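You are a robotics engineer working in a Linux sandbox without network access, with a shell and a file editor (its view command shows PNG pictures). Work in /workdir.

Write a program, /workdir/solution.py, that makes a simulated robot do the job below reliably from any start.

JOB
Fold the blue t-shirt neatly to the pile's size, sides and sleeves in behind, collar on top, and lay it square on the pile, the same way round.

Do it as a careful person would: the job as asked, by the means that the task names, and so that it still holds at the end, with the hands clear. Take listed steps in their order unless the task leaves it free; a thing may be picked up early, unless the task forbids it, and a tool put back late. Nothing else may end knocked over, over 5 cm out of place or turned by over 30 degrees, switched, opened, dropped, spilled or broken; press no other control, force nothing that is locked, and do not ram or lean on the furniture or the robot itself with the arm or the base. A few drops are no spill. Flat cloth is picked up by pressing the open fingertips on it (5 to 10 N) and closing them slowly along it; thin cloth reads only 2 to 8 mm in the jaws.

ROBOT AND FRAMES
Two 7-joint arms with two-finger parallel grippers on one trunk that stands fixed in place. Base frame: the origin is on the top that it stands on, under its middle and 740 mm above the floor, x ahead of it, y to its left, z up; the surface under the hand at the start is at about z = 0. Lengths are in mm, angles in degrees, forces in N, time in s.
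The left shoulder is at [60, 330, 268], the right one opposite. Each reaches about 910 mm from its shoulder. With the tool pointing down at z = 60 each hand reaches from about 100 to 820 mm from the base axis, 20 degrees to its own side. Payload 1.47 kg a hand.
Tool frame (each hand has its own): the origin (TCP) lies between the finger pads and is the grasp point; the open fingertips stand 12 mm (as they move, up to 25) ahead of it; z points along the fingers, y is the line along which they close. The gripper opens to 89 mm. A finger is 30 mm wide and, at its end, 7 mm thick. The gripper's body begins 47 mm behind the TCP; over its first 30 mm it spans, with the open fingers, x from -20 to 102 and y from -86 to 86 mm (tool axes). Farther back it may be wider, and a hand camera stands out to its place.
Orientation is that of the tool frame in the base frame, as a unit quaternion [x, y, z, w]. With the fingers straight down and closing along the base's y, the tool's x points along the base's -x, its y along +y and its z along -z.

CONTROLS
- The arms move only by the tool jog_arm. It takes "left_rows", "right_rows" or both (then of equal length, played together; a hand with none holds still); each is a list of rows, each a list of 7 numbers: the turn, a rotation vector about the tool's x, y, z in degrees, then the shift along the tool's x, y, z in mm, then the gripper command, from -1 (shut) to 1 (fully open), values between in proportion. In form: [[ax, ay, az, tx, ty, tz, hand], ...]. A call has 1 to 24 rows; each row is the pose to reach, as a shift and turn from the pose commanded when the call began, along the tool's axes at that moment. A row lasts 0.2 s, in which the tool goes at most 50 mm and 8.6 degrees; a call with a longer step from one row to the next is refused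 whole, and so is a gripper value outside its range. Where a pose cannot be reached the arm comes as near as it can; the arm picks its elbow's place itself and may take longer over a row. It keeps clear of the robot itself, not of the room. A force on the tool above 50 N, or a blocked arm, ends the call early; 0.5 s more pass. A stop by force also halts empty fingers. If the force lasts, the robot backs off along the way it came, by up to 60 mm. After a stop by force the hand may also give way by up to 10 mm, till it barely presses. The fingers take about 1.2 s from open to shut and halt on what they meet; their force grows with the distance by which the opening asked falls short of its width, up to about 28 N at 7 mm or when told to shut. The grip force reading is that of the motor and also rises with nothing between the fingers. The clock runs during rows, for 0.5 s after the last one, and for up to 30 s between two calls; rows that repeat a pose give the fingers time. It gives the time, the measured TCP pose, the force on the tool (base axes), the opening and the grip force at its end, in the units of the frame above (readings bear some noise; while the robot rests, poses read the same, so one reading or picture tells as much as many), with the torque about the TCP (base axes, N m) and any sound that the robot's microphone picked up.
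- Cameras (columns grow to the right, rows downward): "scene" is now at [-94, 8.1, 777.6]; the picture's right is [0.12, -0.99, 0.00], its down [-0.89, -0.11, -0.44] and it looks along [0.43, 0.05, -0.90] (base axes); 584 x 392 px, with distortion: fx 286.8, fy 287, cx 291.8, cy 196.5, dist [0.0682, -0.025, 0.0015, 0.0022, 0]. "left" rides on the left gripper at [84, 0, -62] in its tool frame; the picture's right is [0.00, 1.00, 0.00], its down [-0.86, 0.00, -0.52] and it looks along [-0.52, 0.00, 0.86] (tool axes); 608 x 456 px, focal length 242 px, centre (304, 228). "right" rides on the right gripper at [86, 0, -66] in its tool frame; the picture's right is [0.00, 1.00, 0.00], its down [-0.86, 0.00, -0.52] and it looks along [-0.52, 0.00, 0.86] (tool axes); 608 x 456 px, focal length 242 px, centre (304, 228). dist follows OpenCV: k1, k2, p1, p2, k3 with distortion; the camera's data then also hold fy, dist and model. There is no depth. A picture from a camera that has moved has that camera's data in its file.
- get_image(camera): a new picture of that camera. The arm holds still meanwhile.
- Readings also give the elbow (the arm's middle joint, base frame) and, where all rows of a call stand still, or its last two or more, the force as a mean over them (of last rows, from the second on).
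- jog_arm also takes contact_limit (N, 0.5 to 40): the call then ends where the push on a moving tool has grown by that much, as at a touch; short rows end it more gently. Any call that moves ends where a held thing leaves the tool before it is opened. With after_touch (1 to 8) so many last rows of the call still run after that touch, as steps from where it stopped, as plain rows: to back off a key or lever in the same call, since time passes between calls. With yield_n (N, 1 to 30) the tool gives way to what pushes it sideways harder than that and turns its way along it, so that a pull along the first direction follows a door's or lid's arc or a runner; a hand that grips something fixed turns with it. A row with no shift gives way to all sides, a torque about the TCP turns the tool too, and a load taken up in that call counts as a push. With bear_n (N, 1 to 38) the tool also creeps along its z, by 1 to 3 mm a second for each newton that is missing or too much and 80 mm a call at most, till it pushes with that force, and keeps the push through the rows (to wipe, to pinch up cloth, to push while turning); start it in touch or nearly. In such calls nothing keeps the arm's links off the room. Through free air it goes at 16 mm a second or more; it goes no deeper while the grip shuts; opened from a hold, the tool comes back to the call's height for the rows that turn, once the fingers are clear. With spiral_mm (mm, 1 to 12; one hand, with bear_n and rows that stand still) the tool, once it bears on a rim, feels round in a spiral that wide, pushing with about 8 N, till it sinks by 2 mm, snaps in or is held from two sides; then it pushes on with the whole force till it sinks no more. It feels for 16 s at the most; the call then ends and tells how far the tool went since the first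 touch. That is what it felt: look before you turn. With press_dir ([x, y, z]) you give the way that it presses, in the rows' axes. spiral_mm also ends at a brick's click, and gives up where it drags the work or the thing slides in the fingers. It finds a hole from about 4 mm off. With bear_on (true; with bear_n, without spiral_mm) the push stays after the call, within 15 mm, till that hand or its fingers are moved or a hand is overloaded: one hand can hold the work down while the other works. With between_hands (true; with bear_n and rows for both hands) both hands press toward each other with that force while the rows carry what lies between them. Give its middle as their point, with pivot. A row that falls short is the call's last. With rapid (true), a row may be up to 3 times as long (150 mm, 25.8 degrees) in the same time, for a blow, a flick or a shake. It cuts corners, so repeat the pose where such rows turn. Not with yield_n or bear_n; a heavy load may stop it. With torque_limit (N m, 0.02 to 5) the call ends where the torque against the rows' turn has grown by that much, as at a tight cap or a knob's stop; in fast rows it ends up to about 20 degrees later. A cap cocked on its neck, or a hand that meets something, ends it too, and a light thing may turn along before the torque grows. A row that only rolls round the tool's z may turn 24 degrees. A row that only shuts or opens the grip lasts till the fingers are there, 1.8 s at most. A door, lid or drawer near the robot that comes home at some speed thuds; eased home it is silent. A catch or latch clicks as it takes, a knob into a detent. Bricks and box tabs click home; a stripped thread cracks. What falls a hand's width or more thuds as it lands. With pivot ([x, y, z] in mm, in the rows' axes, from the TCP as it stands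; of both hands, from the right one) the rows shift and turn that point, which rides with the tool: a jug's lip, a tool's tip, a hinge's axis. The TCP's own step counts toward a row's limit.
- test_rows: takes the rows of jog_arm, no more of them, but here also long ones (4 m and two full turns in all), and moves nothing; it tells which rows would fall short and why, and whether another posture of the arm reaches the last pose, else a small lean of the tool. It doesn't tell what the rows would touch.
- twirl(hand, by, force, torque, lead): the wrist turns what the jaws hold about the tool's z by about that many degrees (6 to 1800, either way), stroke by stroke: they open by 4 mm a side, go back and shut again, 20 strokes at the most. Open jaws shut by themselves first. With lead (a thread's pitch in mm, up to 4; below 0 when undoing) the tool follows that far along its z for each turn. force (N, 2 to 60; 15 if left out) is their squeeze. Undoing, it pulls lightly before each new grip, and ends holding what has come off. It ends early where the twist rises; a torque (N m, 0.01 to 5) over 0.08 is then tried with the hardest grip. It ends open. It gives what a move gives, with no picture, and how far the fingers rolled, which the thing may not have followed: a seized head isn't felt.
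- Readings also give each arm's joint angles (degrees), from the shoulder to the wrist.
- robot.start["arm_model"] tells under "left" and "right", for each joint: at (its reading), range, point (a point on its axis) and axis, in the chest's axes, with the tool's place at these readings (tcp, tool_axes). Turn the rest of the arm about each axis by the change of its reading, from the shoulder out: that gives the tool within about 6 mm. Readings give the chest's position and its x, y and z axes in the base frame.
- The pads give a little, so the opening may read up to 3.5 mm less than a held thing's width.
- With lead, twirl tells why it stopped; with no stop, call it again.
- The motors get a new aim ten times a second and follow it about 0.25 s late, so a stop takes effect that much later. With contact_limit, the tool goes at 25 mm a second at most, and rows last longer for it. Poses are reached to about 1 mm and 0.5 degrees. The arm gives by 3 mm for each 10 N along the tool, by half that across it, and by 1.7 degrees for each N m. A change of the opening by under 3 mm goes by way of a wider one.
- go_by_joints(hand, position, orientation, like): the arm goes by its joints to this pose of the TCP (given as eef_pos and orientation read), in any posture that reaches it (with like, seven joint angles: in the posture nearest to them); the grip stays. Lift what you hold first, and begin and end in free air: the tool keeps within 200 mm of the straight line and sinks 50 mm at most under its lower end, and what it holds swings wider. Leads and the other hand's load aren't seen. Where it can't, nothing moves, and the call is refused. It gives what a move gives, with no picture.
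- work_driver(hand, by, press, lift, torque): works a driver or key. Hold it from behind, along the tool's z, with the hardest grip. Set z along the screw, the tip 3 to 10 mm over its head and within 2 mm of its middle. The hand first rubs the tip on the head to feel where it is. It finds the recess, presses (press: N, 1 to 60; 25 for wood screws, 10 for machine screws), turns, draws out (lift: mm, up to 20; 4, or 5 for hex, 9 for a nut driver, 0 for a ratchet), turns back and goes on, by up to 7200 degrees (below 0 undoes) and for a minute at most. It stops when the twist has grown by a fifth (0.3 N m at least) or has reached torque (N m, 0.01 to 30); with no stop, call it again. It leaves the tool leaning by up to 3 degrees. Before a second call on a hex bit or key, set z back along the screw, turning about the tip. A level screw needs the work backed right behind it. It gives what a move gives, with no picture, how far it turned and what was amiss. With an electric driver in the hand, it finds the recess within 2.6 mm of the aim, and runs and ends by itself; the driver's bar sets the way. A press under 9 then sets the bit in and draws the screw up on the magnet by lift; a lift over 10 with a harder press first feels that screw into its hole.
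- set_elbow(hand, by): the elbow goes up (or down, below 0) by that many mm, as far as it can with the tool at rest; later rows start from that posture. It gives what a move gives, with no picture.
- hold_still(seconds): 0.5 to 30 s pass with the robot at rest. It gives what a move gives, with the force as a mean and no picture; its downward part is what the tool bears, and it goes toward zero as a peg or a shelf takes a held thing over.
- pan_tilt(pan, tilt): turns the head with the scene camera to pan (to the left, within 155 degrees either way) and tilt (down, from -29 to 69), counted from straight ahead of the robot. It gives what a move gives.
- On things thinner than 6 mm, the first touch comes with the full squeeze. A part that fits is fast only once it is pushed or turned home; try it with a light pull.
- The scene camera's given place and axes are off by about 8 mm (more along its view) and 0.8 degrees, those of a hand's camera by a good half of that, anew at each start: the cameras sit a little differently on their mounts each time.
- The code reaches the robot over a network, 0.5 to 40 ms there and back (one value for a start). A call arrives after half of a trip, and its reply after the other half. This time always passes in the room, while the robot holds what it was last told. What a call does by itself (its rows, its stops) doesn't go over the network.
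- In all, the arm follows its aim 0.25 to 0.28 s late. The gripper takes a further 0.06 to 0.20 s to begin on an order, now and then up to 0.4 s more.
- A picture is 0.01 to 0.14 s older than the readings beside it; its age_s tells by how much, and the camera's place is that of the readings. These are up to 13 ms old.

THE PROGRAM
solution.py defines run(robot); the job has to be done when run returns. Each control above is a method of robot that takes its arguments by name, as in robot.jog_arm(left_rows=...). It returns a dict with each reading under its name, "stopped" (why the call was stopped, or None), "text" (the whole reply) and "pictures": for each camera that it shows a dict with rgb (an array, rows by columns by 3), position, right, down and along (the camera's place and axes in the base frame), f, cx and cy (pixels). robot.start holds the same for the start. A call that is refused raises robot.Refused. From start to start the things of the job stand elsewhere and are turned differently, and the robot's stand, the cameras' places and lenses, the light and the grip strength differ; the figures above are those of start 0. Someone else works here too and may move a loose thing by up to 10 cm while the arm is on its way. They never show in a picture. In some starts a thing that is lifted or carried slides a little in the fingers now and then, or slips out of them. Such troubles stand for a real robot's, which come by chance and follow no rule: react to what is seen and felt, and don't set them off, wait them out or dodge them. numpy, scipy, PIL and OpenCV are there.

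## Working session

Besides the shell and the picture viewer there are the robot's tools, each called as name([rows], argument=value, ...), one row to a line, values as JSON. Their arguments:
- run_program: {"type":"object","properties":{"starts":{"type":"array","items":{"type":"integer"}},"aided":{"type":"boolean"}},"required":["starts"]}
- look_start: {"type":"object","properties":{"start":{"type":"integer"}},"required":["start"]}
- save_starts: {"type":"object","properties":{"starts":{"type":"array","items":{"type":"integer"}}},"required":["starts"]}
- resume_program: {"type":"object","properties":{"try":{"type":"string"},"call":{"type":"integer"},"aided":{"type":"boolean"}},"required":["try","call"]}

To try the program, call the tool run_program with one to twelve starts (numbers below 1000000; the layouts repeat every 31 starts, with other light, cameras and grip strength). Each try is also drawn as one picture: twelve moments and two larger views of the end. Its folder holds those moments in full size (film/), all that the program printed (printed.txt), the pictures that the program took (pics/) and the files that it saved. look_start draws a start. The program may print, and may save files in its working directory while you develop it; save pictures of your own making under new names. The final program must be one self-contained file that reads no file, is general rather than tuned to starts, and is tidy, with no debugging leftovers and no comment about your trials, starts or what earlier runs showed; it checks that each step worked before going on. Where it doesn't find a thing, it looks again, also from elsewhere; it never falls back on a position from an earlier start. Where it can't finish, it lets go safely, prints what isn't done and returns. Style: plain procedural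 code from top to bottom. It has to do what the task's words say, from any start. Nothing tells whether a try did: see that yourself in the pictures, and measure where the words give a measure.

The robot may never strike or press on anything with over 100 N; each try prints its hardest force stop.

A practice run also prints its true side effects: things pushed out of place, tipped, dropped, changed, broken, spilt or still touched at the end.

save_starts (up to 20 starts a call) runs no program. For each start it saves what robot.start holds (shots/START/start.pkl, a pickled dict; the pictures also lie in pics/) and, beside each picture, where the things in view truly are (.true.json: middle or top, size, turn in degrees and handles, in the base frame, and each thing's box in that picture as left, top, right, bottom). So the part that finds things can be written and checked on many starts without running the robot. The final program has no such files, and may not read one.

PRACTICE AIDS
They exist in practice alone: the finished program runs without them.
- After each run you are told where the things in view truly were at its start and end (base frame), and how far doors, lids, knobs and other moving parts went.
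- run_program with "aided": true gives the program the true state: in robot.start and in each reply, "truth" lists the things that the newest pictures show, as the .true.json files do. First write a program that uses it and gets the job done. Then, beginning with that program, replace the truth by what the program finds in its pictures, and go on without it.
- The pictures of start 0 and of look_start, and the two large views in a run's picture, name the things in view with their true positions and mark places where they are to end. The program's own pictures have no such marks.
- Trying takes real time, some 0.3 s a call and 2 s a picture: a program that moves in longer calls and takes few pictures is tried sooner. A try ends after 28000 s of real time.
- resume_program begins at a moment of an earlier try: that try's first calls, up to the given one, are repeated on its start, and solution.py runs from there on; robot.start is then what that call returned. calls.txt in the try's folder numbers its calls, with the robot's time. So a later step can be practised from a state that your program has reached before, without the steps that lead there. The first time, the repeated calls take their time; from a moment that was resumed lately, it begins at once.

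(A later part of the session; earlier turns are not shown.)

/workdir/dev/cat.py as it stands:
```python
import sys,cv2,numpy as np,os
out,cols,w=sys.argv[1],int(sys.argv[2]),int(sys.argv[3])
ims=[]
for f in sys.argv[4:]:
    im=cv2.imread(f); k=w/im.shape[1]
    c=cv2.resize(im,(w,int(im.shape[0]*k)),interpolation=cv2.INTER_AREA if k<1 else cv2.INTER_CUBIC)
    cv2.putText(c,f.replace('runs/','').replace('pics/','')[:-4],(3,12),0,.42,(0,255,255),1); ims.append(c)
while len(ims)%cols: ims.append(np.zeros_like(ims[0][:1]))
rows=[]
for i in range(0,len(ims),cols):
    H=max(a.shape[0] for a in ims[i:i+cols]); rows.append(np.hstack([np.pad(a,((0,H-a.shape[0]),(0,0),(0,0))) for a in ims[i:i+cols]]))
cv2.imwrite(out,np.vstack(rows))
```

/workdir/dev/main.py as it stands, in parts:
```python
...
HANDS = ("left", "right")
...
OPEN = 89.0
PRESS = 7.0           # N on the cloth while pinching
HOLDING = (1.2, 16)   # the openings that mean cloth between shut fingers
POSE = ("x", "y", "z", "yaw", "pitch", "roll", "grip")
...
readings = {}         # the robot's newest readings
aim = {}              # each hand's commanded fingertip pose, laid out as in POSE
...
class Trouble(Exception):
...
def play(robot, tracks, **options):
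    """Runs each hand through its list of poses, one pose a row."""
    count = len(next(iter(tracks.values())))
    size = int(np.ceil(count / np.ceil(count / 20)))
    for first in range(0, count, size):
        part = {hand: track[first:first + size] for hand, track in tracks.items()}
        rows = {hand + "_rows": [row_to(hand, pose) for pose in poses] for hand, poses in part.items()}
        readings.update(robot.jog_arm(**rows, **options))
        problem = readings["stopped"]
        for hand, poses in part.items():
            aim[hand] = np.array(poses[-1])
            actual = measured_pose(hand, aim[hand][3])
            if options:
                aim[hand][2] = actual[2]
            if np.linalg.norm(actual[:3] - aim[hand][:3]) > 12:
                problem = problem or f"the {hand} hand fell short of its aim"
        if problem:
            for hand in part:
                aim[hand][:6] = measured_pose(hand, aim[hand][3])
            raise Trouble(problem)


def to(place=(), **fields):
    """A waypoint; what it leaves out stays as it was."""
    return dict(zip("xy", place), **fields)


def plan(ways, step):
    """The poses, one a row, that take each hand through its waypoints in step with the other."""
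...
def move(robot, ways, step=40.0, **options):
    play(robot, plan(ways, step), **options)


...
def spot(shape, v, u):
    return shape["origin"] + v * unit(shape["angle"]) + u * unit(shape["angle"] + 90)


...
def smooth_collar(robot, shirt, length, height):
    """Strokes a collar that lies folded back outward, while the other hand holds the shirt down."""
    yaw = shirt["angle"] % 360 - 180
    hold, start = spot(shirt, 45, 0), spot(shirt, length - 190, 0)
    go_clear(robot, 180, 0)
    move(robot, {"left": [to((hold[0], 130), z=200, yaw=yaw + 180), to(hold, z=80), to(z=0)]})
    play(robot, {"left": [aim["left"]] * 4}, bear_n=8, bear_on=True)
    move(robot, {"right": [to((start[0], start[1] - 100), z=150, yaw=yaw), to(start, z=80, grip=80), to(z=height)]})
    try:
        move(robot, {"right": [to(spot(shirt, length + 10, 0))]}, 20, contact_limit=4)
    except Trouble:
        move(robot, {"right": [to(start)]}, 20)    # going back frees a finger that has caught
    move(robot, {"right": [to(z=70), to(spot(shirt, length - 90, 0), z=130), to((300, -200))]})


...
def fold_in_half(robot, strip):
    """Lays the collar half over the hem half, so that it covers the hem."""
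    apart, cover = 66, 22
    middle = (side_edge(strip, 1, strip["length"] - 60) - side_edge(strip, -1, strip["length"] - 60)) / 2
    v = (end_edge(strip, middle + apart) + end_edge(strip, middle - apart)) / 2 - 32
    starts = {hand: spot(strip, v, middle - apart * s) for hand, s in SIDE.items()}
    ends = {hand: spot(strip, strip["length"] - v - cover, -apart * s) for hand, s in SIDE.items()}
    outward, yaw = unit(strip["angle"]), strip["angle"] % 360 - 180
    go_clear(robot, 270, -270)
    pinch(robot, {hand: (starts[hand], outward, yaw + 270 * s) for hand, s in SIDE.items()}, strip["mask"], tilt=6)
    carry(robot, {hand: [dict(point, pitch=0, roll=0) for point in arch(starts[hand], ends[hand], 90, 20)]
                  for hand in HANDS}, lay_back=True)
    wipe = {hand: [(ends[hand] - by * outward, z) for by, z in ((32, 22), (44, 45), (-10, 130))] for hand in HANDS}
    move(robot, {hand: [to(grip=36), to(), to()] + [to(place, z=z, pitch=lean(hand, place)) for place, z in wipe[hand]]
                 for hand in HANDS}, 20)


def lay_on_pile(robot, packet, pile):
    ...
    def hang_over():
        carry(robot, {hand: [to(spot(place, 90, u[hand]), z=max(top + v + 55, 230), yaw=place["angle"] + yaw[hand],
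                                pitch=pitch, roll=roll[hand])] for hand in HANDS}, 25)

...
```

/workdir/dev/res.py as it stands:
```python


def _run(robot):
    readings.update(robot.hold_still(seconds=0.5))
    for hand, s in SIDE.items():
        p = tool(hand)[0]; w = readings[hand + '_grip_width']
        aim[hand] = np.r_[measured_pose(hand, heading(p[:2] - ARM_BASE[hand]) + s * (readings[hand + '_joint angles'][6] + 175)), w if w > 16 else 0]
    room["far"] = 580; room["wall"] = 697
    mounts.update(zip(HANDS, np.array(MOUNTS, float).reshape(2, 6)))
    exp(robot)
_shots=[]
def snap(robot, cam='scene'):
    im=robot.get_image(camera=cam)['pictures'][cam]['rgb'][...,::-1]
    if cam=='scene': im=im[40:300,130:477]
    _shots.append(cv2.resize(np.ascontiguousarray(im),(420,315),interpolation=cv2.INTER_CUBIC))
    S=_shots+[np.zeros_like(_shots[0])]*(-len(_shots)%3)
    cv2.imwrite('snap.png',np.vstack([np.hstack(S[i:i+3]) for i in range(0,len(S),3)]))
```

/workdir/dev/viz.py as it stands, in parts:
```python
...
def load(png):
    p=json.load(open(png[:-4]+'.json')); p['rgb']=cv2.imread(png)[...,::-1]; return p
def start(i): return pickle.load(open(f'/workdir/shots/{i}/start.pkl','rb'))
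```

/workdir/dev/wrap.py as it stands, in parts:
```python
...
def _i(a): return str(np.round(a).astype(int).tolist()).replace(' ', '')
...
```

resume_program(try="041_start143", call=133)

```text
start 143: the program ran to its end; ended at 261 s after 5 calls; force stops 0; side effects: shop tee is still touched; picture: runs/043_start143/film.png
truly, at the start (base frame, mm): blue t-shirt middle [276.0, 41.0, 2.0], its own corners (two of the hem, then the upper outer ends) [[29.0, 99.0, 2.0], [147.0, -178.0, 2.0], [460.0, -131.0, 3.0], [278.0, 292.0, 3.0]], the middle of its top edge [442.0, 112.0, 2.0], 100% lying open; folded blue t-shirt middle [237.0, 483.0, 51.0], turned -90.0 degrees; folded blue t-shirt middle [238.0, 478.0, 10.0], turned -91.0 degrees; safety goggles middle [334.0, 855.0, 247.0], turned -90.0 degrees
truly, at the end (base frame, mm): blue t-shirt middle [312.0, -9.0, 221.0], its own corners (two of the hem, then the upper outer ends) [[376.0, 36.0, 234.0], [374.0, -47.0, 232.0], [324.0, 19.0, 218.0], [327.0, -43.0, 231.0]], the middle of its top edge [400.0, 7.0, 228.0], 21% lying open
{'left': [341.0, 53.0, 247.0, 185.0, 1.0, -18.0, 0.0], 'right': [351.0, -65.0, 247.0, 5.0, -2.0, 18.0, 0.0]}
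straight 18 every row is in reach
bowed340 19 every row is in reach
bowed360 20 every row is in reach
bowed380 20 every row is in reach
```

```bash
cd /workdir && cat > solution.py <<'EOF'
def run(robot):
    print(robot.start["text"])
EOF
```

```text
(no output)
```

resume_program(try="041_start143", call=135)

```text
start 143: the program ran to its end; ended at 263 s after 0 calls; force stops 0; side effects: shop tee is still touched; picture: runs/044_start143/film.png
truly, at the start (base frame, mm): blue t-shirt middle [276.0, 41.0, 2.0], its own corners (two of the hem, then the upper outer ends) [[29.0, 99.0, 2.0], [147.0, -178.0, 2.0], [460.0, -131.0, 3.0], [278.0, 292.0, 3.0]], the middle of its top edge [442.0, 112.0, 2.0], 100% lying open; folded blue t-shirt middle [237.0, 483.0, 51.0], turned -90.0 degrees; folded blue t-shirt middle [238.0, 478.0, 10.0], turned -91.0 degrees; safety goggles middle [334.0, 855.0, 247.0], turned -90.0 degrees
truly, at the end (base frame, mm): blue t-shirt middle [243.0, 311.0, 229.0], its own corners (two of the hem, then the upper outer ends) [[297.0, 358.0, 224.0], [293.0, 265.0, 227.0], [244.0, 341.0, 238.0], [250.0, 270.0, 245.0]], the middle of its top edge [318.0, 324.0, 220.0], 19% lying open; folded blue t-shirt middle [237.0, 483.0, 51.0], turned -90.0 degrees; folded blue t-shirt middle [232.0, 484.0, 30.0], turned -89.0 degrees; folded blue t-shirt middle [238.0, 478.0, 10.0], turned -91.0 degrees
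time_s: 263.4
left_eef_pos: [277.5, 388.7, 267.3]
left_orientation: [0.973, 0.015, -0.176, 0.152]
left_contact_force: [0.2, -1.8, -0.1]
left_torque: [-0.03, 0.0, 0.02]
left_grip_width: 5.9
left_finger_force: 18.5
left_joint angles: [21.7, -36.0, -36.5, 135.6, -4.9, 97.2, -3.0]
left_elbow: [-56.7, 413.3, 528.7]
right_eef_pos: [284.8, 231.1, 266.0]
right_orientation: [-0.014, 0.955, 0.243, -0.169]
right_contact_force: [0.0, 1.5, -0.9]
right_torque: [0.04, -0.02, 0.02]
right_grip_width: 6.7
right_finger_force: 21.1
right_joint angles: [175.3, -54.2, -92.0, 100.0, -32.5, 54.9, -97.9]
right_elbow: [304.3, -297.6, 437.7]
right hand out of reach, approached as far as the arm can: row 3 (row 3: joint 1 at its end (1 is at the shoulder); short by 18.0 mm and 1.0 degrees)
left joints allow a turn about the tool's z of: [250.0, -200.0]
right joints allow a turn about the tool's z of: [270.0, -80.0]
chest position: [0.1, -0.1, 268.2]
chest axes: [[1.0, 0.0001, 0.0], [-0.0001, 1.0, 0.0], [0.0, 0.0, 1.0]]
head pan, tilt: [13.8, 67.2]
```

resume_program(try="041_start130", call=51)

```text
start 130: the program ran to its end; ended at 103 s after 0 calls; force stops 0; side effects: shop tee is still touched; picture: runs/045_start130/film.png
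truly, at the start (base frame, mm): blue t-shirt middle [302.0, -44.0, 2.0], its own corners (two of the hem, then the upper outer ends) [[55.0, 13.0, 2.0], [174.0, -264.0, 2.0], [486.0, -215.0, 3.0], [304.0, 207.0, 3.0]], the middle of its top edge [468.0, 27.0, 2.0], 100% lying open; folded blue t-shirt middle [287.0, 383.0, 51.0], turned -90.0 degrees; folded blue t-shirt middle [282.0, 384.0, 30.0], turned -89.0 degrees; folded blue t-shirt middle [288.0, 378.0, 10.0], turned -91.0 degrees
truly, at the end (base frame, mm): blue t-shirt middle [312.0, -10.0, 3.0], its own corners (two of the hem, then the upper outer ends) [[529.0, 114.0, 3.0], [493.0, -183.0, 4.0], [178.0, -213.0, 8.0], [257.0, 205.0, 4.0]], the middle of its top edge [146.0, 12.0, 2.0], 99% lying open; folded blue t-shirt middle [288.0, 378.0, 10.0], turned -91.0 degrees; folded blue t-shirt middle [282.0, 384.0, 30.0], turned -89.0 degrees; folded blue t-shirt middle [287.0, 383.0, 51.0], turned -90.0 degrees
time_s: 103.2
left_eef_pos: [469.7, -29.5, 14.7]
left_orientation: [0.998, -0.061, 0.002, -0.001]
left_contact_force: [-1.8, 0.6, 6.7]
left_still pressing with: 8
left_torque: [0.05, 0.04, 0.0]
left_grip_width: 88.9
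left_finger_force: 0.1
left_joint angles: [38.1, 32.3, 3.4, 110.7, -3.4, 37.0, 36.7]
left_elbow: [213.4, 204.0, 489.9]
right_eef_pos: [111.6, 13.5, 60.5]
right_orientation: [0.059, 0.998, 0.004, 0.005]
right_contact_force: [-0.1, -0.9, -0.4]
right_torque: [-0.03, -0.03, 0.03]
right_grip_width: 80.2
right_finger_force: 0.2
right_joint angles: [48.3, -5.2, 34.3, 154.2, 4.7, 29.6, -94.8]
right_elbow: [49.8, -301.3, 562.6]
right hand out of reach, approached as far as the arm can: row 1 (row 1: the arm would meet the robot's body; short by 4.0 mm and 0.0 degrees)
right joints allow a turn about the tool's z of: [310.0, 0.0]
chest position: [-0.2, -0.1, 268.2]
chest axes: [[1.0, 0.0, 0.0001], [0.0, 1.0, 0.0], [-0.0001, 0.0, 1.0]]
head pan, tilt: [-12.6, 66.1]
```

```bash
cd /workdir && cp dev/final_v7.py solution.py && python - <<'EOF'
import glob,re
for d in sorted(glob.glob('runs/03[69]_*')):
    L=open(d+'/joints.txt').read().strip().split('\n')
    rows=[]
    for l in L:
        a=[list(map(int,x.split(','))) for x in re.findall(r'\[([-\d,]+)\]',l)]
        rows.append((float(l.split()[0]),a))
    j=[(abs(a[3][0]),t,a[2],a[3]) for t,a in rows]; k=[(abs(a[1][0]),t) for t,a in rows]
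    print(d[5:],'R',max(j),'L',max(k))
EOF
tail -32 runs/036_start81/joints.txt | cut -c1-150 | head -24; python - <<'EOF'
import pickle
s=pickle.load(open('/workdir/shots/0/start.pkl','rb'))
print([j['range'] for j in s['arm_model']['right']['joints']] if 'joints' in s['arm_model']['right'] else s['arm_model']['right'])
EOF
```

```text
036_start41 R (53, 228.7, [326, 409, 92], [53, 56, 23, 73, -8, 21, -113]) L (71, 2.5)
036_start46 R (76, 2.5, [401, -200, 286], [76, -33, -44, 128, -23, 78, -138]) L (50, 1.2)
036_start54 R (78, 1.9, [400, -200, 285], [78, -34, -45, 128, -24, 78, -137]) L (49, 44.0)
036_start60 R (59, 2.8, [400, -200, 284], [59, -27, -32, 129, -14, 75, -146]) L (61, 1.3)
036_start69 R (53, 263.7, [322, 419, 93], [53, 59, 24, 69, -10, 23, -112]) L (63, 51.8)
036_start73 R (137, 247.7, [505, -112, 31], [137, -46, -118, 127, -46, 31, -129]) L (49, 157.2)
036_start76 R (48, 139.8, [126, -1, 32], [48, -1, 31, 157, 1, 23, -102]) L (59, 1.7)
036_start78 R (51, 255.3, [322, 368, 91], [51, 49, 22, 83, -6, 22, -114]) L (57, 43.7)
036_start81 R (55, 225.5, [274, 409, 90], [55, 54, 24, 78, -14, 20, -104]) L (65, 51.5)
036_start87 R (137, 245.3, [505, -112, 31], [137, -47, -117, 126, -46, 33, -132]) L (48, 158.8)
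039_start100 R (49, 257.2, [326, 406, 90], [49, 58, 28, 73, -16, 22, -108]) L (72, 1.8)
039_start101 R (60, 2.2, [401, -200, 285], [60, -27, -33, 129, -15, 75, -146]) L (48, 43.9)
039_start102 R (60, 2.9, [396, -201, 285], [60, -28, -32, 130, -15, 75, -145]) L (76, 1.1)
039_start103 R (53, 263.9, [324, 410, 89], [53, 56, 22, 73, -7, 20, -114]) L (70, 2.5)
039_start104 R (139, 243.6, [514, -108, 32], [139, -47, -118, 124, -44, 34, -133]) L (49, 157.0)
039_start105 R (57, 2.2, [398, -205, 284], [57, -27, -31, 130, -14, 75, -147]) L (48, 151.5)
039_start106 R (83, 2.3, [402, -226, 285], [83, -42, -50, 128, -31, 83, -134]) L (48, 44.4)
039_start107 R (52, 261.3, [325, 359, 92], [52, 48, 20, 85, -3, 23, -116]) L (67, 1.7)
039_start108 R (58, 2.5, [399, -201, 284], [58, -27, -31, 129, -14, 75, -146]) L (56, 1.1)
039_start109 R (50, 221.6, [321, 362, 90], [50, 49, 23, 84, -9, 22, -112]) L (61, 1.6)
039_start110 R (50, 285.6, [322, 407, 90], [50, 57, 27, 74, -15, 21, -109]) L (62, 49.7)
039_start111 R (76, 2.2, [400, -201, 285], [76, -33, -44, 128, -23, 78, -138]) L (48, 44.3)
171.2 jog [486,66,46][5,25,28,121,-18,38,135]w4.2 [489,-65,45][6,25,27,120,-18,38,134]w4.2
174.5 jog [476,66,155][4,10,30,118,-7,53,128]w35.9 [478,-66,156][4,11,29,118,-7,53,126]w34.8
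176.4 jog [402,201,285][-4,-24,21,129,9,73,103]w88.2 [402,-198,284][-4,-24,21,129,9,73,102]w88.9
182.2 go_ [400,201,285][25,-22,-4,129,-1,73,-158]w88.2 [402,-198,284][-3,-23,21,129,8,73,102]w88.9
188.0 go_ [400,201,285][25,-22,-4,129,-1,73,-158]w88.2 [400,-200,285][24,-22,-3,130,-1,73,-158]w88.9
189.3 jog [406,115,353][28,3,-2,92,10,105,-153]w88.2 [406,-115,354][27,3,-1,91,10,105,-153]w88.9
191.5 jog [400,199,286][25,-22,-3,129,-1,73,-158]w88.2 [401,-199,284][24,-22,-3,129,-1,73,-158]w88.9
192.2 go_ [400,200,285][25,-22,-3,130,-1,73,-158]w88.2 [401,-199,284][24,-22,-2,129,-1,73,-158]w88.9
192.9 go_ [400,200,285][25,-22,-3,129,-1,73,-158]w88.2 [400,-200,285][24,-22,-2,130,-1,73,-158]w88.9
194.4 jog [293,342,314][19,-30,-16,128,-6,103,-174]w88.2 [400,-200,285][24,-22,-2,130,-1,73,-158]w88.9
195.8 jog [295,485,314][46,-41,-50,120,-29,111,-175]w88.2 [400,-200,285][24,-22,-2,130,-1,73,-158]w88.9
200.8 jog [400,483,284][62,-58,-57,124,-46,95,-162]w88.2 [400,-200,285][24,-22,-2,130,-1,73,-158]w88.9
205.1 go_ [400,200,285][26,-22,-5,130,-2,73,23]w88.2 [400,-200,285][24,-22,-2,130,-1,73,-158]w88.9
205.8 go_ [400,200,285][26,-22,-5,130,-2,73,23]w88.2 [400,-200,285][24,-22,-2,130,-1,73,-158]w88.9
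208.2 jog [474,91,72][30,12,-4,133,34,31,1]w48.3 [484,-89,74][-14,18,39,130,12,30,-169]w48.4
209.1 jog [475,89,39][29,18,-2,132,39,26,-4]w48.3 [484,-88,39][-14,24,39,131,6,24,-168]w48.4
210.2 jog [473,89,31][30,18,-2,132,40,25,-4]w48.8 [484,-90,30][-12,25,37,131,4,23,-166]w48.9
212.1 jog [477,65,30][31,20,-1,130,40,24,-2]w7.3 [484,-65,31][-10,27,37,130,4,22,-164]w5.9
215.8 jog [344,62,273][34,-26,2,138,18,57,31]w6.7 [352,-73,271][-8,-30,34,135,36,68,-172]w5.6
218.5 jog [291,317,270][22,-38,-27,140,2,91,4]w6.7 [294,178,270][0,13,60,109,22,53,-135]w5.6
221.1 jog [240,550,268][20,-14,-57,118,-15,106,-33]w6.7 [240,407,264][44,57,48,54,4,59,-114]w5.6
225.5 jog [277,552,91][24,-26,-77,147,-17,55,-37]w6.9 [274,409,90][55,54,24,78,-14,20,-104]w5.6
229.0 jog [274,577,269][12,-35,-55,126,-14,87,-33]w39.9 [275,379,268][50,35,28,78,-9,39,-105]w39.6
232.1 jog [274,577,270][12,-35,-55,126,-14,87,-33]w39.9 [402,-101,276][13,-14,18,123,5,70,-150]w39.6
{'at': [82.99, -22.73, -53.03, 127.67, -19.51, 67.68, -140.14], 'range': [[-175.0, 175.0], [-116.0, 118.0], [-175.0, 175.0], [-3.0, 181.0], [-175.0, 175.0], [-95.0, 178.0], [-175.0, 175.0]], 'point': [[60.0, -330.0, 0.0], [60.0, -330.0, 0.0], [46.2, -442.4, 270.3], [91.4, -418.6, 282.5], [372.5, -217.6, 220.0], [372.5, -217.6, 220.0], [430.8, -168.9, 123.0]], 'axis': [[0.0, 0.0, 1.0], [-0.9925, 0.122, 0.0], [-0.0471, -0.3835, 0.9223], [-0.5069, 0.8048, 0.3087], [0.7101, 0.5929, -0.3797], [-0.641, 0.7675, -0.0004], [0.0004, -0.0002, -1.0]], 'slides': [False, False, False, False, False, False, False], 'tcp': [430.9, -168.9, -26.8], 'tool_axes': [[-1.0, -0.0001, -0.0004], [-0.0001, 1.0, -0.0002], [0.0004, -0.0002, -1.0]]}
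```

```bash
cd /workdir && for d in 039_start104 036_start73 039_start100 039_start105; do echo == $d; tail -24 runs/$d/joints.txt | head -15 | awk '{print $1,$2,$4}'; done
```

```text
== 039_start104
223.3 go_ [400,-200,284][23,-22,-2,130,-1,73,-159]w88.8
224.0 go_ [400,-200,284][23,-22,-2,129,-1,73,-159]w88.8
225.3 jog [400,-200,284][23,-22,-2,130,-1,73,-159]w88.8
226.7 jog [400,-200,285][23,-22,-2,129,-1,73,-159]w88.8
230.7 jog [400,-200,284][23,-22,-2,129,-1,73,-159]w88.8
235.2 go_ [400,-200,284][23,-22,-2,129,-1,73,-158]w88.8
236.0 go_ [400,-200,285][23,-22,-2,129,-1,73,-158]w88.8
239.6 jog [514,-132,73][130,-44,-110,126,-40,39,-137]w48.6
240.6 jog [513,-133,38][134,-46,-116,126,-42,35,-137]w48.6
241.7 jog [514,-129,31][135,-47,-117,125,-43,34,-136]w48.6
243.6 jog [514,-108,32][139,-47,-118,124,-44,34,-133]w5.9
247.3 jog [382,-112,271][94,-46,-54,135,-26,64,-127]w5.4
251.6 jog [286,265,271][86,26,-31,84,40,69,-136]w5.9
256.1 jog [324,265,94][89,37,-29,99,44,37,-145]w5.9
259.8 jog [326,234,271][95,20,-39,95,28,55,-134]w39.7
== 036_start73
226.0 go_ [400,-201,284][23,-22,-2,129,-1,73,-158]w88.8
226.7 go_ [400,-200,286][23,-22,-2,130,-1,73,-158]w88.8
228.0 jog [400,-200,285][23,-22,-2,130,-1,73,-158]w88.8
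229.5 jog [400,-200,285][23,-22,-2,130,-1,73,-158]w88.8
234.8 jog [400,-200,285][23,-22,-2,130,-1,73,-158]w88.8
239.4 go_ [400,-200,285][23,-22,-2,130,-1,73,-158]w88.8
240.1 go_ [400,-200,285][23,-22,-2,130,-1,73,-158]w88.8
243.7 jog [506,-135,72][128,-43,-109,128,-39,37,-135]w48.5
244.7 jog [504,-136,39][132,-45,-115,129,-44,33,-133]w48.5
245.8 jog [505,-133,31][134,-46,-117,128,-45,32,-132]w48.8
247.7 jog [505,-112,31][137,-46,-118,127,-46,31,-129]w6.7
251.4 jog [374,-111,272][92,-47,-52,137,-26,64,-122]w6.6
255.7 jog [285,270,265][85,27,-30,84,40,68,-136]w6.6
260.1 jog [324,267,92][89,37,-28,98,45,36,-146]w6.6
263.6 jog [322,239,271][96,20,-40,94,28,55,-133]w39.5
== 039_start100
225.0 go_ [398,-200,285][24,-22,-3,130,-1,73,-158]w88.4
225.7 go_ [400,-200,285][24,-22,-3,129,-1,73,-158]w88.4
227.3 jog [400,-200,285][24,-22,-3,129,-1,73,-158]w88.4
228.7 jog [400,-200,285][24,-22,-3,129,-1,73,-158]w88.4
232.5 jog [400,-200,285][24,-22,-3,129,-1,73,-158]w88.4
236.9 go_ [400,-200,285][24,-22,-3,129,-1,73,-158]w88.4
237.6 go_ [400,-200,285][24,-22,-3,129,-1,73,-158]w88.4
240.0 jog [504,-99,71][-3,18,26,128,18,30,-173]w48.2
241.1 jog [504,-99,37][-5,24,28,128,14,25,-172]w48.2
242.2 jog [504,-96,31][-4,25,28,128,14,25,-172]w48.2
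244.1 jog [505,-74,31][-1,26,27,126,12,24,-168]w7.4
247.9 jog [372,-78,271][-6,-26,32,134,33,66,-170]w6.4
252.6 jog [285,405,265][44,51,42,60,-5,50,-112]w5.8
257.2 jog [326,406,90][49,58,28,73,-16,22,-108]w6.3
260.8 jog [324,376,268][44,40,34,74,-11,40,-109]w40.2
== 039_start105
219.9 go_ [400,-199,287][23,-22,-2,129,0,74,-158]w88.9
220.7 go_ [400,-200,285][23,-22,-2,130,-1,73,-158]w88.9
222.7 jog [400,-200,285][23,-22,-2,130,-1,73,-158]w88.9
224.1 jog [400,-200,285][23,-22,-2,130,-1,73,-158]w88.9
227.8 jog [398,-200,284][23,-22,-2,130,-1,73,-158]w88.9
232.2 go_ [399,-200,284][23,-22,-2,130,-1,73,-158]w88.9
233.0 go_ [400,-200,286][23,-22,-2,129,-1,73,-158]w88.9
235.8 jog [502,-95,73][11,16,13,128,25,31,-175]w48.6
236.8 jog [504,-97,36][4,22,20,128,23,25,-176]w48.6
237.9 jog [502,-93,31][6,23,19,128,22,24,-174]w48.6
239.8 jog [505,-72,31][7,24,19,126,21,23,-172]w7.0
243.5 jog [372,-68,271][6,-23,24,134,28,61,-162]w6.3
247.3 jog [286,313,271][36,35,39,78,4,56,-115]w6.3
251.7 jog [325,312,94][44,42,26,94,-11,26,-110]w6.3
255.4 jog [322,284,269][38,24,32,91,-3,46,-113]w39.6
```

```bash
cd /workdir && cat runs/043_start143/joints.txt; cat > dev/x1.py <<'EOF'
MOUNTS=[0]*12
def J(t): print(t, readings['time_s'], *[_i(readings[h+'_eef_pos'])+_i(readings[h+'_joint angles'])+_i(readings[h+'_elbow'])+str(readings[h+'_grip_width']) for h in HANDS])
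def exp(robot):
    y0=(aim['left'][1]+aim['right'][1])/2
    u={h:aim[h][1]-y0 for h in HANDS}
    yaw={'left':180,'right':0}; roll={'left':-18,'right':32}
    J('start')
    readings.update(robot.set_elbow(hand='right',by=150)); J('elbow'); print(readings['text'].split('\n')[-1], readings['stopped'])
    home={h:dict(zip(POSE,aim[h])) for h in HANDS}
    for rep in range(2):
        tr=plan({h:[to((232,483+u[h]),z=245,yaw=yaw[h],pitch=-31,roll=roll[h])] for h in HANDS},25)
        for k in range(0,len(tr['left']),5):
            play(robot,{h:tr[h][k:k+5] for h in HANDS}); J(k)
        move(robot,{h:[home[h]] for h in HANDS},25); J('home')
        readings.update(robot.set_elbow(hand='right',by=150)); J('elbow')
EOF
cat dev/main.py dev/wrap.py dev/res.py dev/x1.py > solution.py
```

```text
260.5 hol [340,61,271][36,-26,1,139,16,57,34]w5.9 [352,-73,270][99,-45,-53,136,-25,62,-124]w6.3
```

resume_program(try="041_start143", call=133)

```text
start 143: the program ran to its end; ended at 290 s after 18 calls; force stops 0; side effects: shop tee is still touched; picture: runs/046_start143/film.png
truly, at the start (base frame, mm): blue t-shirt middle [276.0, 41.0, 2.0], its own corners (two of the hem, then the upper outer ends) [[29.0, 99.0, 2.0], [147.0, -178.0, 2.0], [460.0, -131.0, 3.0], [278.0, 292.0, 3.0]], the middle of its top edge [442.0, 112.0, 2.0], 100% lying open; folded blue t-shirt middle [237.0, 483.0, 51.0], turned -90.0 degrees; folded blue t-shirt middle [238.0, 478.0, 10.0], turned -91.0 degrees; safety goggles middle [334.0, 855.0, 247.0], turned -90.0 degrees
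truly, at the end (base frame, mm): blue t-shirt middle [323.0, -9.0, 218.0], its own corners (two of the hem, then the upper outer ends) [[376.0, 37.0, 233.0], [374.0, -48.0, 231.0], [322.0, 21.0, 218.0], [326.0, -44.0, 234.0]], the middle of its top edge [400.0, 7.0, 228.0], 17% lying open
start 260.5 [340,61,271][36,-26,1,139,16,57,34][-8,381,553]5.9 [352,-73,270][99,-45,-53,136,-25,62,-124][131,-507,498]6.3
elbow 261.9 [340,61,271][36,-26,1,139,16,57,34][-8,381,553]5.9 [352,-73,271][58,-26,-22,137,7,58,-150][29,-412,551]7.2
head pan, tilt: [13.8, 67.2] None
0 263.4 [317,177,270][32,-38,-12,144,12,72,22][-53,413,530]5.9 [326,43,269][66,-12,-19,126,20,56,-147][74,-345,563]7.2
5 265.1 [297,294,271][25,-40,-25,141,3,88,10][-67,416,524]5.9 [300,158,268][69,5,-15,110,34,58,-145][100,-266,553]6.6
10 266.8 [272,410,266][22,-34,-40,134,-7,99,-6][-50,410,530]5.9 [277,272,266][68,22,-10,90,43,61,-141][128,-188,521]6.6
15 268.4 [249,526,267][23,-21,-57,121,-15,106,-25][7,404,552]5.9 [249,388,264][68,45,-7,57,49,68,-131][157,-106,439]6.6
20 269.1 [245,551,264][25,-15,-62,118,-15,106,-32][33,395,557]5.9 [243,411,263][68,52,-5,47,49,70,-128][165,-89,407]6.6
home 274.4 [342,61,273][36,-26,1,139,16,57,35][-5,380,554]5.9 [352,-72,272][58,-26,-21,137,7,58,-150][30,-414,554]6.6
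elbow 275.3 [341,62,273][36,-27,0,139,16,57,34][-8,381,552]5.9 [352,-72,272][58,-26,-21,137,6,58,-150][29,-411,552]6.6
0 276.8 [318,177,270][32,-37,-12,144,12,72,22][-49,408,532]5.9 [327,42,269][65,-11,-18,126,20,57,-147][70,-347,565]6.6
5 278.3 [295,293,270][24,-40,-24,142,4,88,9][-74,413,524]5.9 [301,158,268][68,5,-15,110,34,58,-146][101,-264,558]6.6
10 279.8 [274,410,268][21,-34,-39,133,-6,99,-7][-51,405,535]5.9 [275,272,267][70,22,-12,90,44,62,-141][124,-184,517]6.6
15 281.4 [249,526,266][22,-20,-56,121,-15,105,-26][8,397,553]5.9 [249,389,262][68,46,-6,57,48,68,-131][159,-101,437]6.6
20 282.9 [244,550,264][25,-15,-62,118,-15,106,-31][32,393,558]5.9 [244,411,265][67,53,-5,46,48,70,-127][167,-90,404]6.6
home 289.7 [340,62,272][37,-27,0,139,16,57,35][-8,382,553]5.9 [353,-74,271][58,-26,-22,137,7,58,-150][31,-414,554]6.6
elbow 290.5 [340,62,272][37,-27,0,139,16,57,35][-6,381,555]5.9 [353,-74,271][58,-26,-22,137,7,58,-150][31,-414,554]6.6
```

```bash
cd /workdir && python - <<'EOF'
s=open('dev/main.py').read()
def rep(a,b):
    global s
    assert s.count(a)==1,(s.count(a),a)
    s=s.replace(a,b)
rep('''problem or f"the {hand} hand fell short of its aim"''','''problem or "a hand fell short of its aim"''')
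rep('''pitch=pitch, roll=roll[hand])] for hand in HANDS}, 25)''','''pitch=pitch, roll=roll[hand])] for hand in HANDS}, 25, lay_back=True)''')
rep('''for hand in HANDS}, lay_back=True)
    hang_over()
''','''for hand in HANDS}, lay_back=True)
    # With its elbow swung far out, the right arm would turn its shoulder to the stop while reaching across.
    if readings["right_joint angles"][0] > 70:
        readings.update(robot.set_elbow(hand="right", by=150))
    hang_over()
''')
rep('''    hold, start = spot(shirt, 45, 0), spot(shirt, length - 190, 0)
''','''    hold, start, end = (spot(shirt, v, 0) for v in (45, length - 190, length + 10))
    end[0] = max(end[0], NEAREST)
''')
rep('''[to(spot(shirt, length + 10, 0))]}, 20, contact_limit=4)''','''[to(end)]}, 20, contact_limit=4)''')
rep('''PRESS = 7.0 ''','''NEAREST = 125.0       # how near to the trunk's axis an upright hand may come
PRESS = 7.0 ''')
open('dev/main.py','w').write(s)
EOF
cp dev/main.py solution.py && cp dev/main.py dev/main_v8.py && python -c "import ast;ast.parse(open('solution.py').read())" && sed -n 14,32p solution.py; python -c "print([(k,k%31) for k in (174,205,236,267,166,197,149,180,161,162,165,172)])"
```

```text
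HANDS = ("left", "right")
SIDE = {"left": 1, "right": -1}
ARM_BASE = {"left": np.array([60, 330]), "right": np.array([60, -330])}
DOWN = Rotation.from_quat([0, 1, 0, 0])
TIP = 25.0            # from the TCP to the tips of the shut fingers
OPEN = 89.0
NEAREST = 125.0       # how near to the trunk's axis an upright hand may come
PRESS = 7.0           # N on the cloth while pinching
HOLDING = (1.2, 16)   # the openings that mean cloth between shut fingers
POSE = ("x", "y", "z", "yaw", "pitch", "roll", "grip")
MAP_X, MAP_Y = np.arange(0.0, 800.0), np.arange(-450.0, 720.0)
GRID = np.stack(np.meshgrid(MAP_X, MAP_Y, indexing="ij"), -1)
TRIES = 4

readings = {}         # the robot's newest readings
aim = {}              # each hand's commanded fingertip pose, laid out as in POSE
room = {}             # how far ahead the wall is, and how far ahead the hands may work
mounts = {}           # each hand camera's mount error: shift and turn in its own axes
[(174, 19), (205, 19), (236, 19), (267, 19), (166, 11), (197, 11), (149, 25), (180, 25), (161, 6), (162, 7), (165, 10), (172, 17)]
```

run_program(starts=[174,205,236,267,166,197,149,180,161,162,165,172])

```text
start 174: the program ran to its end; ended at 281 s after 147 calls; force stops 0; side effects: none; picture: runs/047_start174/film.png
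truly, at the start (base frame, mm): blue t-shirt middle [276.0, 41.0, 2.0], its own corners (two of the hem, then the upper outer ends) [[29.0, 99.0, 2.0], [147.0, -178.0, 2.0], [460.0, -131.0, 3.0], [278.0, 292.0, 3.0]], the middle of its top edge [442.0, 112.0, 2.0], 100% lying open; folded blue t-shirt middle [237.0, 483.0, 51.0], turned -90.0 degrees; folded blue t-shirt middle [238.0, 478.0, 10.0], turned -91.0 degrees; safety goggles middle [334.0, 855.0, 247.0], turned -90.0 degrees
truly, at the end (base frame, mm): blue t-shirt middle [230.0, 486.0, 77.0], its own corners (two of the hem, then the upper outer ends) [[297.0, 520.0, 71.0], [298.0, 459.0, 68.0], [236.0, 502.0, 66.0], [245.0, 458.0, 73.0]], the middle of its top edge [323.0, 489.0, 62.0], 25% lying open; folded blue t-shirt middle [237.0, 483.0, 51.0], turned -90.0 degrees; folded blue t-shirt middle [232.0, 483.0, 30.0], turned -89.0 degrees; folded blue t-shirt middle [238.0, 478.0, 10.0], turned -91.0 degrees
The shirt is folded and lies on the pile.

start 205: the program ran to its end; ended at 293 s after 148 calls; force stops 0; side effects: none; picture: runs/047_start205/film.png
truly, at the start (base frame, mm): blue t-shirt middle [276.0, 41.0, 2.0], its own corners (two of the hem, then the upper outer ends) [[29.0, 99.0, 2.0], [147.0, -178.0, 2.0], [460.0, -131.0, 3.0], [278.0, 292.0, 3.0]], the middle of its top edge [442.0, 112.0, 2.0], 100% lying open; folded blue t-shirt middle [237.0, 483.0, 51.0], turned -90.0 degrees; folded blue t-shirt middle [238.0, 478.0, 10.0], turned -91.0 degrees
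truly, at the end (base frame, mm): blue t-shirt middle [232.0, 485.0, 76.0], its own corners (two of the hem, then the upper outer ends) [[313.0, 531.0, 68.0], [311.0, 442.0, 70.0], [251.0, 514.0, 70.0], [253.0, 452.0, 72.0]], the middle of its top edge [322.0, 480.0, 63.0], 26% lying open; folded blue t-shirt middle [237.0, 483.0, 51.0], turned -90.0 degrees; folded blue t-shirt middle [232.0, 484.0, 30.0], turned -89.0 degrees; folded blue t-shirt middle [238.0, 478.0, 10.0], turned -91.0 degrees
The shirt is folded and lies on the pile.

start 236: the program ran to its end; ended at 290 s after 149 calls; force stops 0; side effects: none; picture: runs/047_start236/film.png
truly, at the start (base frame, mm): blue t-shirt middle [276.0, 41.0, 2.0], its own corners (two of the hem, then the upper outer ends) [[29.0, 99.0, 2.0], [147.0, -178.0, 2.0], [460.0, -131.0, 3.0], [278.0, 292.0, 3.0]], the middle of its top edge [442.0, 112.0, 2.0], 100% lying open; folded blue t-shirt middle [237.0, 483.0, 51.0], turned -90.0 degrees; folded blue t-shirt middle [238.0, 478.0, 10.0], turned -91.0 degrees
truly, at the end (base frame, mm): blue t-shirt middle [228.0, 482.0, 76.0], its own corners (two of the hem, then the upper outer ends) [[306.0, 528.0, 66.0], [299.0, 434.0, 71.0], [250.0, 509.0, 67.0], [240.0, 448.0, 73.0]], the middle of its top edge [322.0, 482.0, 63.0], 27% lying open; folded blue t-shirt middle [237.0, 483.0, 51.0], turned -90.0 degrees; folded blue t-shirt middle [232.0, 484.0, 30.0], turned -89.0 degrees; folded blue t-shirt middle [238.0, 478.0, 10.0], turned -91.0 degrees
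The shirt is folded and lies on the pile.

start 267: the program ran to its end; ended at 283 s after 148 calls; force stops 0; side effects: none; picture: runs/047_start267/film.png
truly, at the start (base frame, mm): blue t-shirt middle [276.0, 41.0, 2.0], its own corners (two of the hem, then the upper outer ends) [[29.0, 99.0, 2.0], [147.0, -178.0, 2.0], [460.0, -131.0, 3.0], [278.0, 292.0, 3.0]], the middle of its top edge [442.0, 112.0, 2.0], 100% lying open; folded blue t-shirt middle [237.0, 483.0, 51.0], turned -90.0 degrees; folded blue t-shirt middle [238.0, 478.0, 10.0], turned -91.0 degrees
truly, at the end (base frame, mm): blue t-shirt middle [229.0, 484.0, 76.0], its own corners (two of the hem, then the upper outer ends) [[303.0, 519.0, 69.0], [293.0, 444.0, 69.0], [254.0, 513.0, 70.0], [253.0, 445.0, 80.0]], the middle of its top edge [319.0, 490.0, 63.0], 26% lying open; folded blue t-shirt middle [237.0, 483.0, 51.0], turned -90.0 degrees; folded blue t-shirt middle [232.0, 484.0, 30.0], turned -89.0 degrees; folded blue t-shirt middle [238.0, 478.0, 10.0], turned -91.0 degrees
The shirt is folded and lies on the pile.

start 166: the program ran to its end; ended at 247 s after 134 calls; force stops 0; side effects: none; picture: runs/047_start166/film.png
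truly, at the start (base frame, mm): blue t-shirt middle [315.0, -101.0, 2.0], its own corners (two of the hem, then the upper outer ends) [[121.0, 63.0, 2.0], [100.0, -237.0, 2.0], [399.0, -338.0, 3.0], [432.0, 121.0, 3.0]], the middle of its top edge [494.0, -114.0, 2.0], 100% lying open; folded blue t-shirt middle [287.0, 333.0, 51.0], turned -90.0 degrees; folded blue t-shirt middle [282.0, 334.0, 30.0], turned -89.0 degrees; folded blue t-shirt middle [288.0, 328.0, 10.0], turned -91.0 degrees
truly, at the end (base frame, mm): blue t-shirt middle [272.0, 336.0, 75.0], its own corners (two of the hem, then the upper outer ends) [[350.0, 378.0, 69.0], [344.0, 287.0, 72.0], [283.0, 369.0, 67.0], [281.0, 305.0, 74.0]], the middle of its top edge [369.0, 341.0, 63.0], 27% lying open; folded blue t-shirt middle [287.0, 333.0, 51.0], turned -90.0 degrees; folded blue t-shirt middle [282.0, 334.0, 30.0], turned -89.0 degrees; folded blue t-shirt middle [288.0, 328.0, 10.0], turned -91.0 degrees
The shirt is folded and lies on the pile.

start 197: the program ran to its end; ended at 284 s after 152 calls; force stops 0; side effects: none; picture: runs/047_start197/film.png
truly, at the start (base frame, mm): blue t-shirt middle [315.0, -101.0, 2.0], its own corners (two of the hem, then the upper outer ends) [[121.0, 63.0, 2.0], [100.0, -237.0, 2.0], [399.0, -338.0, 3.0], [432.0, 121.0, 3.0]], the middle of its top edge [494.0, -114.0, 2.0], 100% lying open; folded blue t-shirt middle [287.0, 333.0, 51.0], turned -90.0 degrees; folded blue t-shirt middle [282.0, 334.0, 30.0], turned -89.0 degrees; folded blue t-shirt middle [288.0, 328.0, 10.0], turned -91.0 degrees
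truly, at the end (base frame, mm): blue t-shirt middle [275.0, 331.0, 76.0], its own corners (two of the hem, then the upper outer ends) [[343.0, 363.0, 70.0], [340.0, 289.0, 68.0], [302.0, 354.0, 67.0], [294.0, 298.0, 71.0]], the middle of its top edge [358.0, 337.0, 63.0], 25% lying open; folded blue t-shirt middle [287.0, 333.0, 51.0], turned -90.0 degrees; folded blue t-shirt middle [282.0, 334.0, 30.0], turned -89.0 degrees; folded blue t-shirt middle [288.0, 328.0, 10.0], turned -91.0 degrees
Trouble in fold_in_half: a hand fell short of its aim
The shirt is folded and lies on the pile.

start 149: the program ran to its end; ended at 286 s after 149 calls; force stops 0; side effects: none; picture: runs/047_start149/film.png
truly, at the start (base frame, mm): blue t-shirt middle [301.0, -89.0, 2.0], its own corners (two of the hem, then the upper outer ends) [[166.0, 126.0, 2.0], [56.0, -154.0, 2.0], [311.0, -340.0, 3.0], [480.0, 88.0, 3.0]], the middle of its top edge [469.0, -155.0, 2.0], 100% lying open; folded blue t-shirt middle [287.0, 333.0, 51.0], turned -90.0 degrees; folded blue t-shirt middle [282.0, 334.0, 30.0], turned -89.0 degrees; folded blue t-shirt middle [288.0, 328.0, 10.0], turned -91.0 degrees
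truly, at the end (base frame, mm): blue t-shirt middle [276.0, 328.0, 75.0], its own corners (two of the hem, then the upper outer ends) [[353.0, 366.0, 71.0], [340.0, 293.0, 70.0], [297.0, 359.0, 69.0], [303.0, 286.0, 78.0]], the middle of its top edge [371.0, 331.0, 63.0], 26% lying open; folded blue t-shirt middle [287.0, 333.0, 51.0], turned -90.0 degrees; folded blue t-shirt middle [282.0, 334.0, 30.0], turned -89.0 degrees; folded blue t-shirt middle [288.0, 328.0, 10.0], turned -91.0 degrees
The shirt is folded and lies on the pile.

start 180: the program ran to its end; ended at 282 s after 150 calls; force stops 0; side effects: none; picture: runs/047_start180/film.png
truly, at the start (base frame, mm): blue t-shirt middle [301.0, -89.0, 2.0], its own corners (two of the hem, then the upper outer ends) [[166.0, 126.0, 2.0], [56.0, -154.0, 2.0], [311.0, -340.0, 3.0], [480.0, 88.0, 3.0]], the middle of its top edge [469.0, -155.0, 2.0], 100% lying open; folded blue t-shirt middle [287.0, 333.0, 51.0], turned -90.0 degrees; folded blue t-shirt middle [282.0, 334.0, 30.0], turned -89.0 degrees; folded blue t-shirt middle [288.0, 328.0, 10.0], turned -91.0 degrees
truly, at the end (base frame, mm): blue t-shirt middle [280.0, 334.0, 76.0], its own corners (two of the hem, then the upper outer ends) [[346.0, 369.0, 70.0], [341.0, 296.0, 69.0], [293.0, 381.0, 83.0], [286.0, 300.0, 80.0]], the middle of its top edge [371.0, 329.0, 65.0], 25% lying open; folded blue t-shirt middle [287.0, 333.0, 51.0], turned -90.0 degrees; folded blue t-shirt middle [282.0, 334.0, 30.0], turned -89.0 degrees; folded blue t-shirt middle [288.0, 328.0, 10.0], turned -91.0 degrees
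The shirt is folded and lies on the pile.

start 161: the program ran to its end; ended at 282 s after 148 calls; force stops 0; side effects: none; picture: runs/047_start161/film.png
truly, at the start (base frame, mm): blue t-shirt middle [302.0, -44.0, 2.0], its own corners (two of the hem, then the upper outer ends) [[55.0, 13.0, 2.0], [174.0, -264.0, 2.0], [486.0, -215.0, 3.0], [304.0, 207.0, 3.0]], the middle of its top edge [468.0, 27.0, 2.0], 100% lying open; folded blue t-shirt middle [287.0, 383.0, 51.0], turned -90.0 degrees; folded blue t-shirt middle [282.0, 384.0, 30.0], turned -89.0 degrees; folded blue t-shirt middle [288.0, 378.0, 10.0], turned -91.0 degrees
truly, at the end (base frame, mm): blue t-shirt middle [273.0, 381.0, 74.0], its own corners (two of the hem, then the upper outer ends) [[348.0, 413.0, 71.0], [344.0, 350.0, 70.0], [279.0, 404.0, 65.0], [283.0, 345.0, 74.0]], the middle of its top edge [369.0, 386.0, 63.0], 27% lying open; folded blue t-shirt middle [287.0, 383.0, 51.0], turned -90.0 degrees; folded blue t-shirt middle [282.0, 384.0, 30.0], turned -89.0 degrees; folded blue t-shirt middle [288.0, 378.0, 10.0], turned -91.0 degrees
The shirt is folded and lies on the pile.

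start 162: the program ran to its end; ended at 292 s after 148 calls; force stops 0; side effects: none; picture: runs/047_start162/film.png
truly, at the start (base frame, mm): blue t-shirt middle [315.0, 63.0, 2.0], its own corners (two of the hem, then the upper outer ends) [[83.0, 169.0, 2.0], [145.0, -126.0, 2.0], [460.0, -142.0, 3.0], [367.0, 309.0, 3.0]], the middle of its top edge [491.0, 99.0, 2.0], 100% lying open; folded blue t-shirt middle [287.0, 483.0, 51.0], turned -90.0 degrees; folded blue t-shirt middle [282.0, 484.0, 30.0], turned -89.0 degrees; folded blue t-shirt middle [288.0, 478.0, 10.0], turned -91.0 degrees
truly, at the end (base frame, mm): blue t-shirt middle [277.0, 486.0, 76.0], its own corners (two of the hem, then the upper outer ends) [[349.0, 522.0, 69.0], [340.0, 447.0, 70.0], [283.0, 506.0, 71.0], [296.0, 449.0, 79.0]], the middle of its top edge [372.0, 491.0, 63.0], 27% lying open; folded blue t-shirt middle [287.0, 483.0, 51.0], turned -90.0 degrees; folded blue t-shirt middle [282.0, 484.0, 30.0], turned -89.0 degrees; folded blue t-shirt middle [288.0, 478.0, 10.0], turned -91.0 degrees
The shirt is folded and lies on the pile.

start 165: the program ran to its end; ended at 281 s after 147 calls; force stops 0; side effects: none; picture: runs/047_start165/film.png
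truly, at the start (base frame, mm): blue t-shirt middle [260.0, 80.0, 2.0], its own corners (two of the hem, then the upper outer ends) [[60.0, 237.0, 2.0], [50.0, -63.0, 3.0], [353.0, -154.0, 3.0], [369.0, 306.0, 3.0]], the middle of its top edge [440.0, 74.0, 2.0], 100% lying open; folded blue t-shirt middle [287.0, 483.0, 51.0], turned -90.0 degrees; folded blue t-shirt middle [282.0, 484.0, 30.0], turned -89.0 degrees; folded blue t-shirt middle [288.0, 478.0, 10.0], turned -91.0 degrees
truly, at the end (base frame, mm): blue t-shirt middle [277.0, 486.0, 76.0], its own corners (two of the hem, then the upper outer ends) [[347.0, 514.0, 70.0], [349.0, 448.0, 70.0], [307.0, 521.0, 70.0], [288.0, 490.0, 72.0]], the middle of its top edge [369.0, 486.0, 62.0], 26% lying open; folded blue t-shirt middle [287.0, 482.0, 51.0], turned -90.0 degrees; folded blue t-shirt middle [282.0, 482.0, 30.0], turned -89.0 degrees; folded blue t-shirt middle [288.0, 476.0, 10.0], turned -92.0 degrees
The shirt is folded and lies on the pile.

start 172: the program ran to its end; ended at 276 s after 147 calls; force stops 0; side effects: none; picture: runs/047_start172/film.png
truly, at the start (base frame, mm): blue t-shirt middle [306.0, 59.0, 2.0], its own corners (two of the hem, then the upper outer ends) [[68.0, 147.0, 2.0], [151.0, -142.0, 2.0], [467.0, -134.0, 3.0], [340.0, 308.0, 3.0]], the middle of its top edge [480.0, 109.0, 2.0], 100% lying open; folded blue t-shirt middle [287.0, 483.0, 51.0], turned -90.0 degrees; folded blue t-shirt middle [282.0, 484.0, 30.0], turned -89.0 degrees; folded blue t-shirt middle [288.0, 478.0, 10.0], turned -91.0 degrees
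truly, at the end (base frame, mm): blue t-shirt middle [275.0, 487.0, 76.0], its own corners (two of the hem, then the upper outer ends) [[346.0, 525.0, 71.0], [350.0, 442.0, 72.0], [281.0, 518.0, 67.0], [298.0, 454.0, 75.0]], the middle of its top edge [368.0, 487.0, 63.0], 26% lying open; folded blue t-shirt middle [287.0, 483.0, 51.0], turned -90.0 degrees; folded blue t-shirt middle [282.0, 484.0, 30.0], turned -89.0 degrees; folded blue t-shirt middle [288.0, 478.0, 10.0], turned -91.0 degrees
The shirt is folded and lies on the pile.
```

```bash
cd /workdir && python dev/fin2.py 047; grep -c set_elbow runs/047_*/calls.txt; sed -n '88,112p' runs/047_start197/calls.txt | tr '\n' ';'
```

```text
047_start149 pile [188 172] end [185 180] offset [-3 -4] turn 0.6
047_start161 pile [190 172] end [191 191] offset [-4 -1] turn 1.2
047_start162 pile [186 170] end [179 183] offset [1 3] turn -0.7
047_start165 pile [183 166] end [186 163] offset [2 0] turn -0.0
047_start166 pile [191 174] end [190 182] offset [-2  1] turn 0.0
047_start172 pile [197 179] end [190 186] offset [0 8] turn 4.0
047_start174 pile [188 170] end [178 175] offset [4 3] turn 1.4
047_start180 pile [191 172] end [181 179] offset [3 4] turn 3.5
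047_start197 pile [188 170] end [180 172] offset [-3 -4] turn 0.0
047_start205 pile [183 165] end [173 170] offset [3 1] turn -0.9
047_start236 pile [195 176] end [185 189] offset [2 2] turn 1.3
047_start267 pile [189 172] end [181 179] offset [2 3] turn 1.1
runs/047_start149/calls.txt:1
runs/047_start161/calls.txt:0
runs/047_start162/calls.txt:0
runs/047_start165/calls.txt:0
runs/047_start166/calls.txt:1
runs/047_start172/calls.txt:0
runs/047_start174/calls.txt:0
runs/047_start180/calls.txt:1
runs/047_start197/calls.txt:1
runs/047_start205/calls.txt:0
runs/047_start236/calls.txt:1
runs/047_start267/calls.txt:0
88 154.0 s get_image;89 154.1 s get_image;90 155.4 s jog_arm;91 156.5 s jog_arm;92 157.7 s jog_arm;93 160.1 s jog_arm;94 162.6 s jog_arm;95 165.7 s jog_arm;96 172.4 s go_by_joints;97 178.3 s go_by_joints;98 179.6 s jog_arm;99 179.6 s get_image;100 179.7 s get_image;101 181.6 s jog_arm;102 187.5 s go_by_joints;103 193.4 s go_by_joints;104 196.2 s jog_arm;105 196.2 s get_image;106 196.2 s get_image;107 197.1 s jog_arm;108 198.2 s jog_arm;109 200.1 s jog_arm;110 203.2 s jog_arm;111 206.2 s jog_arm;112 209.4 s jog_arm;
```

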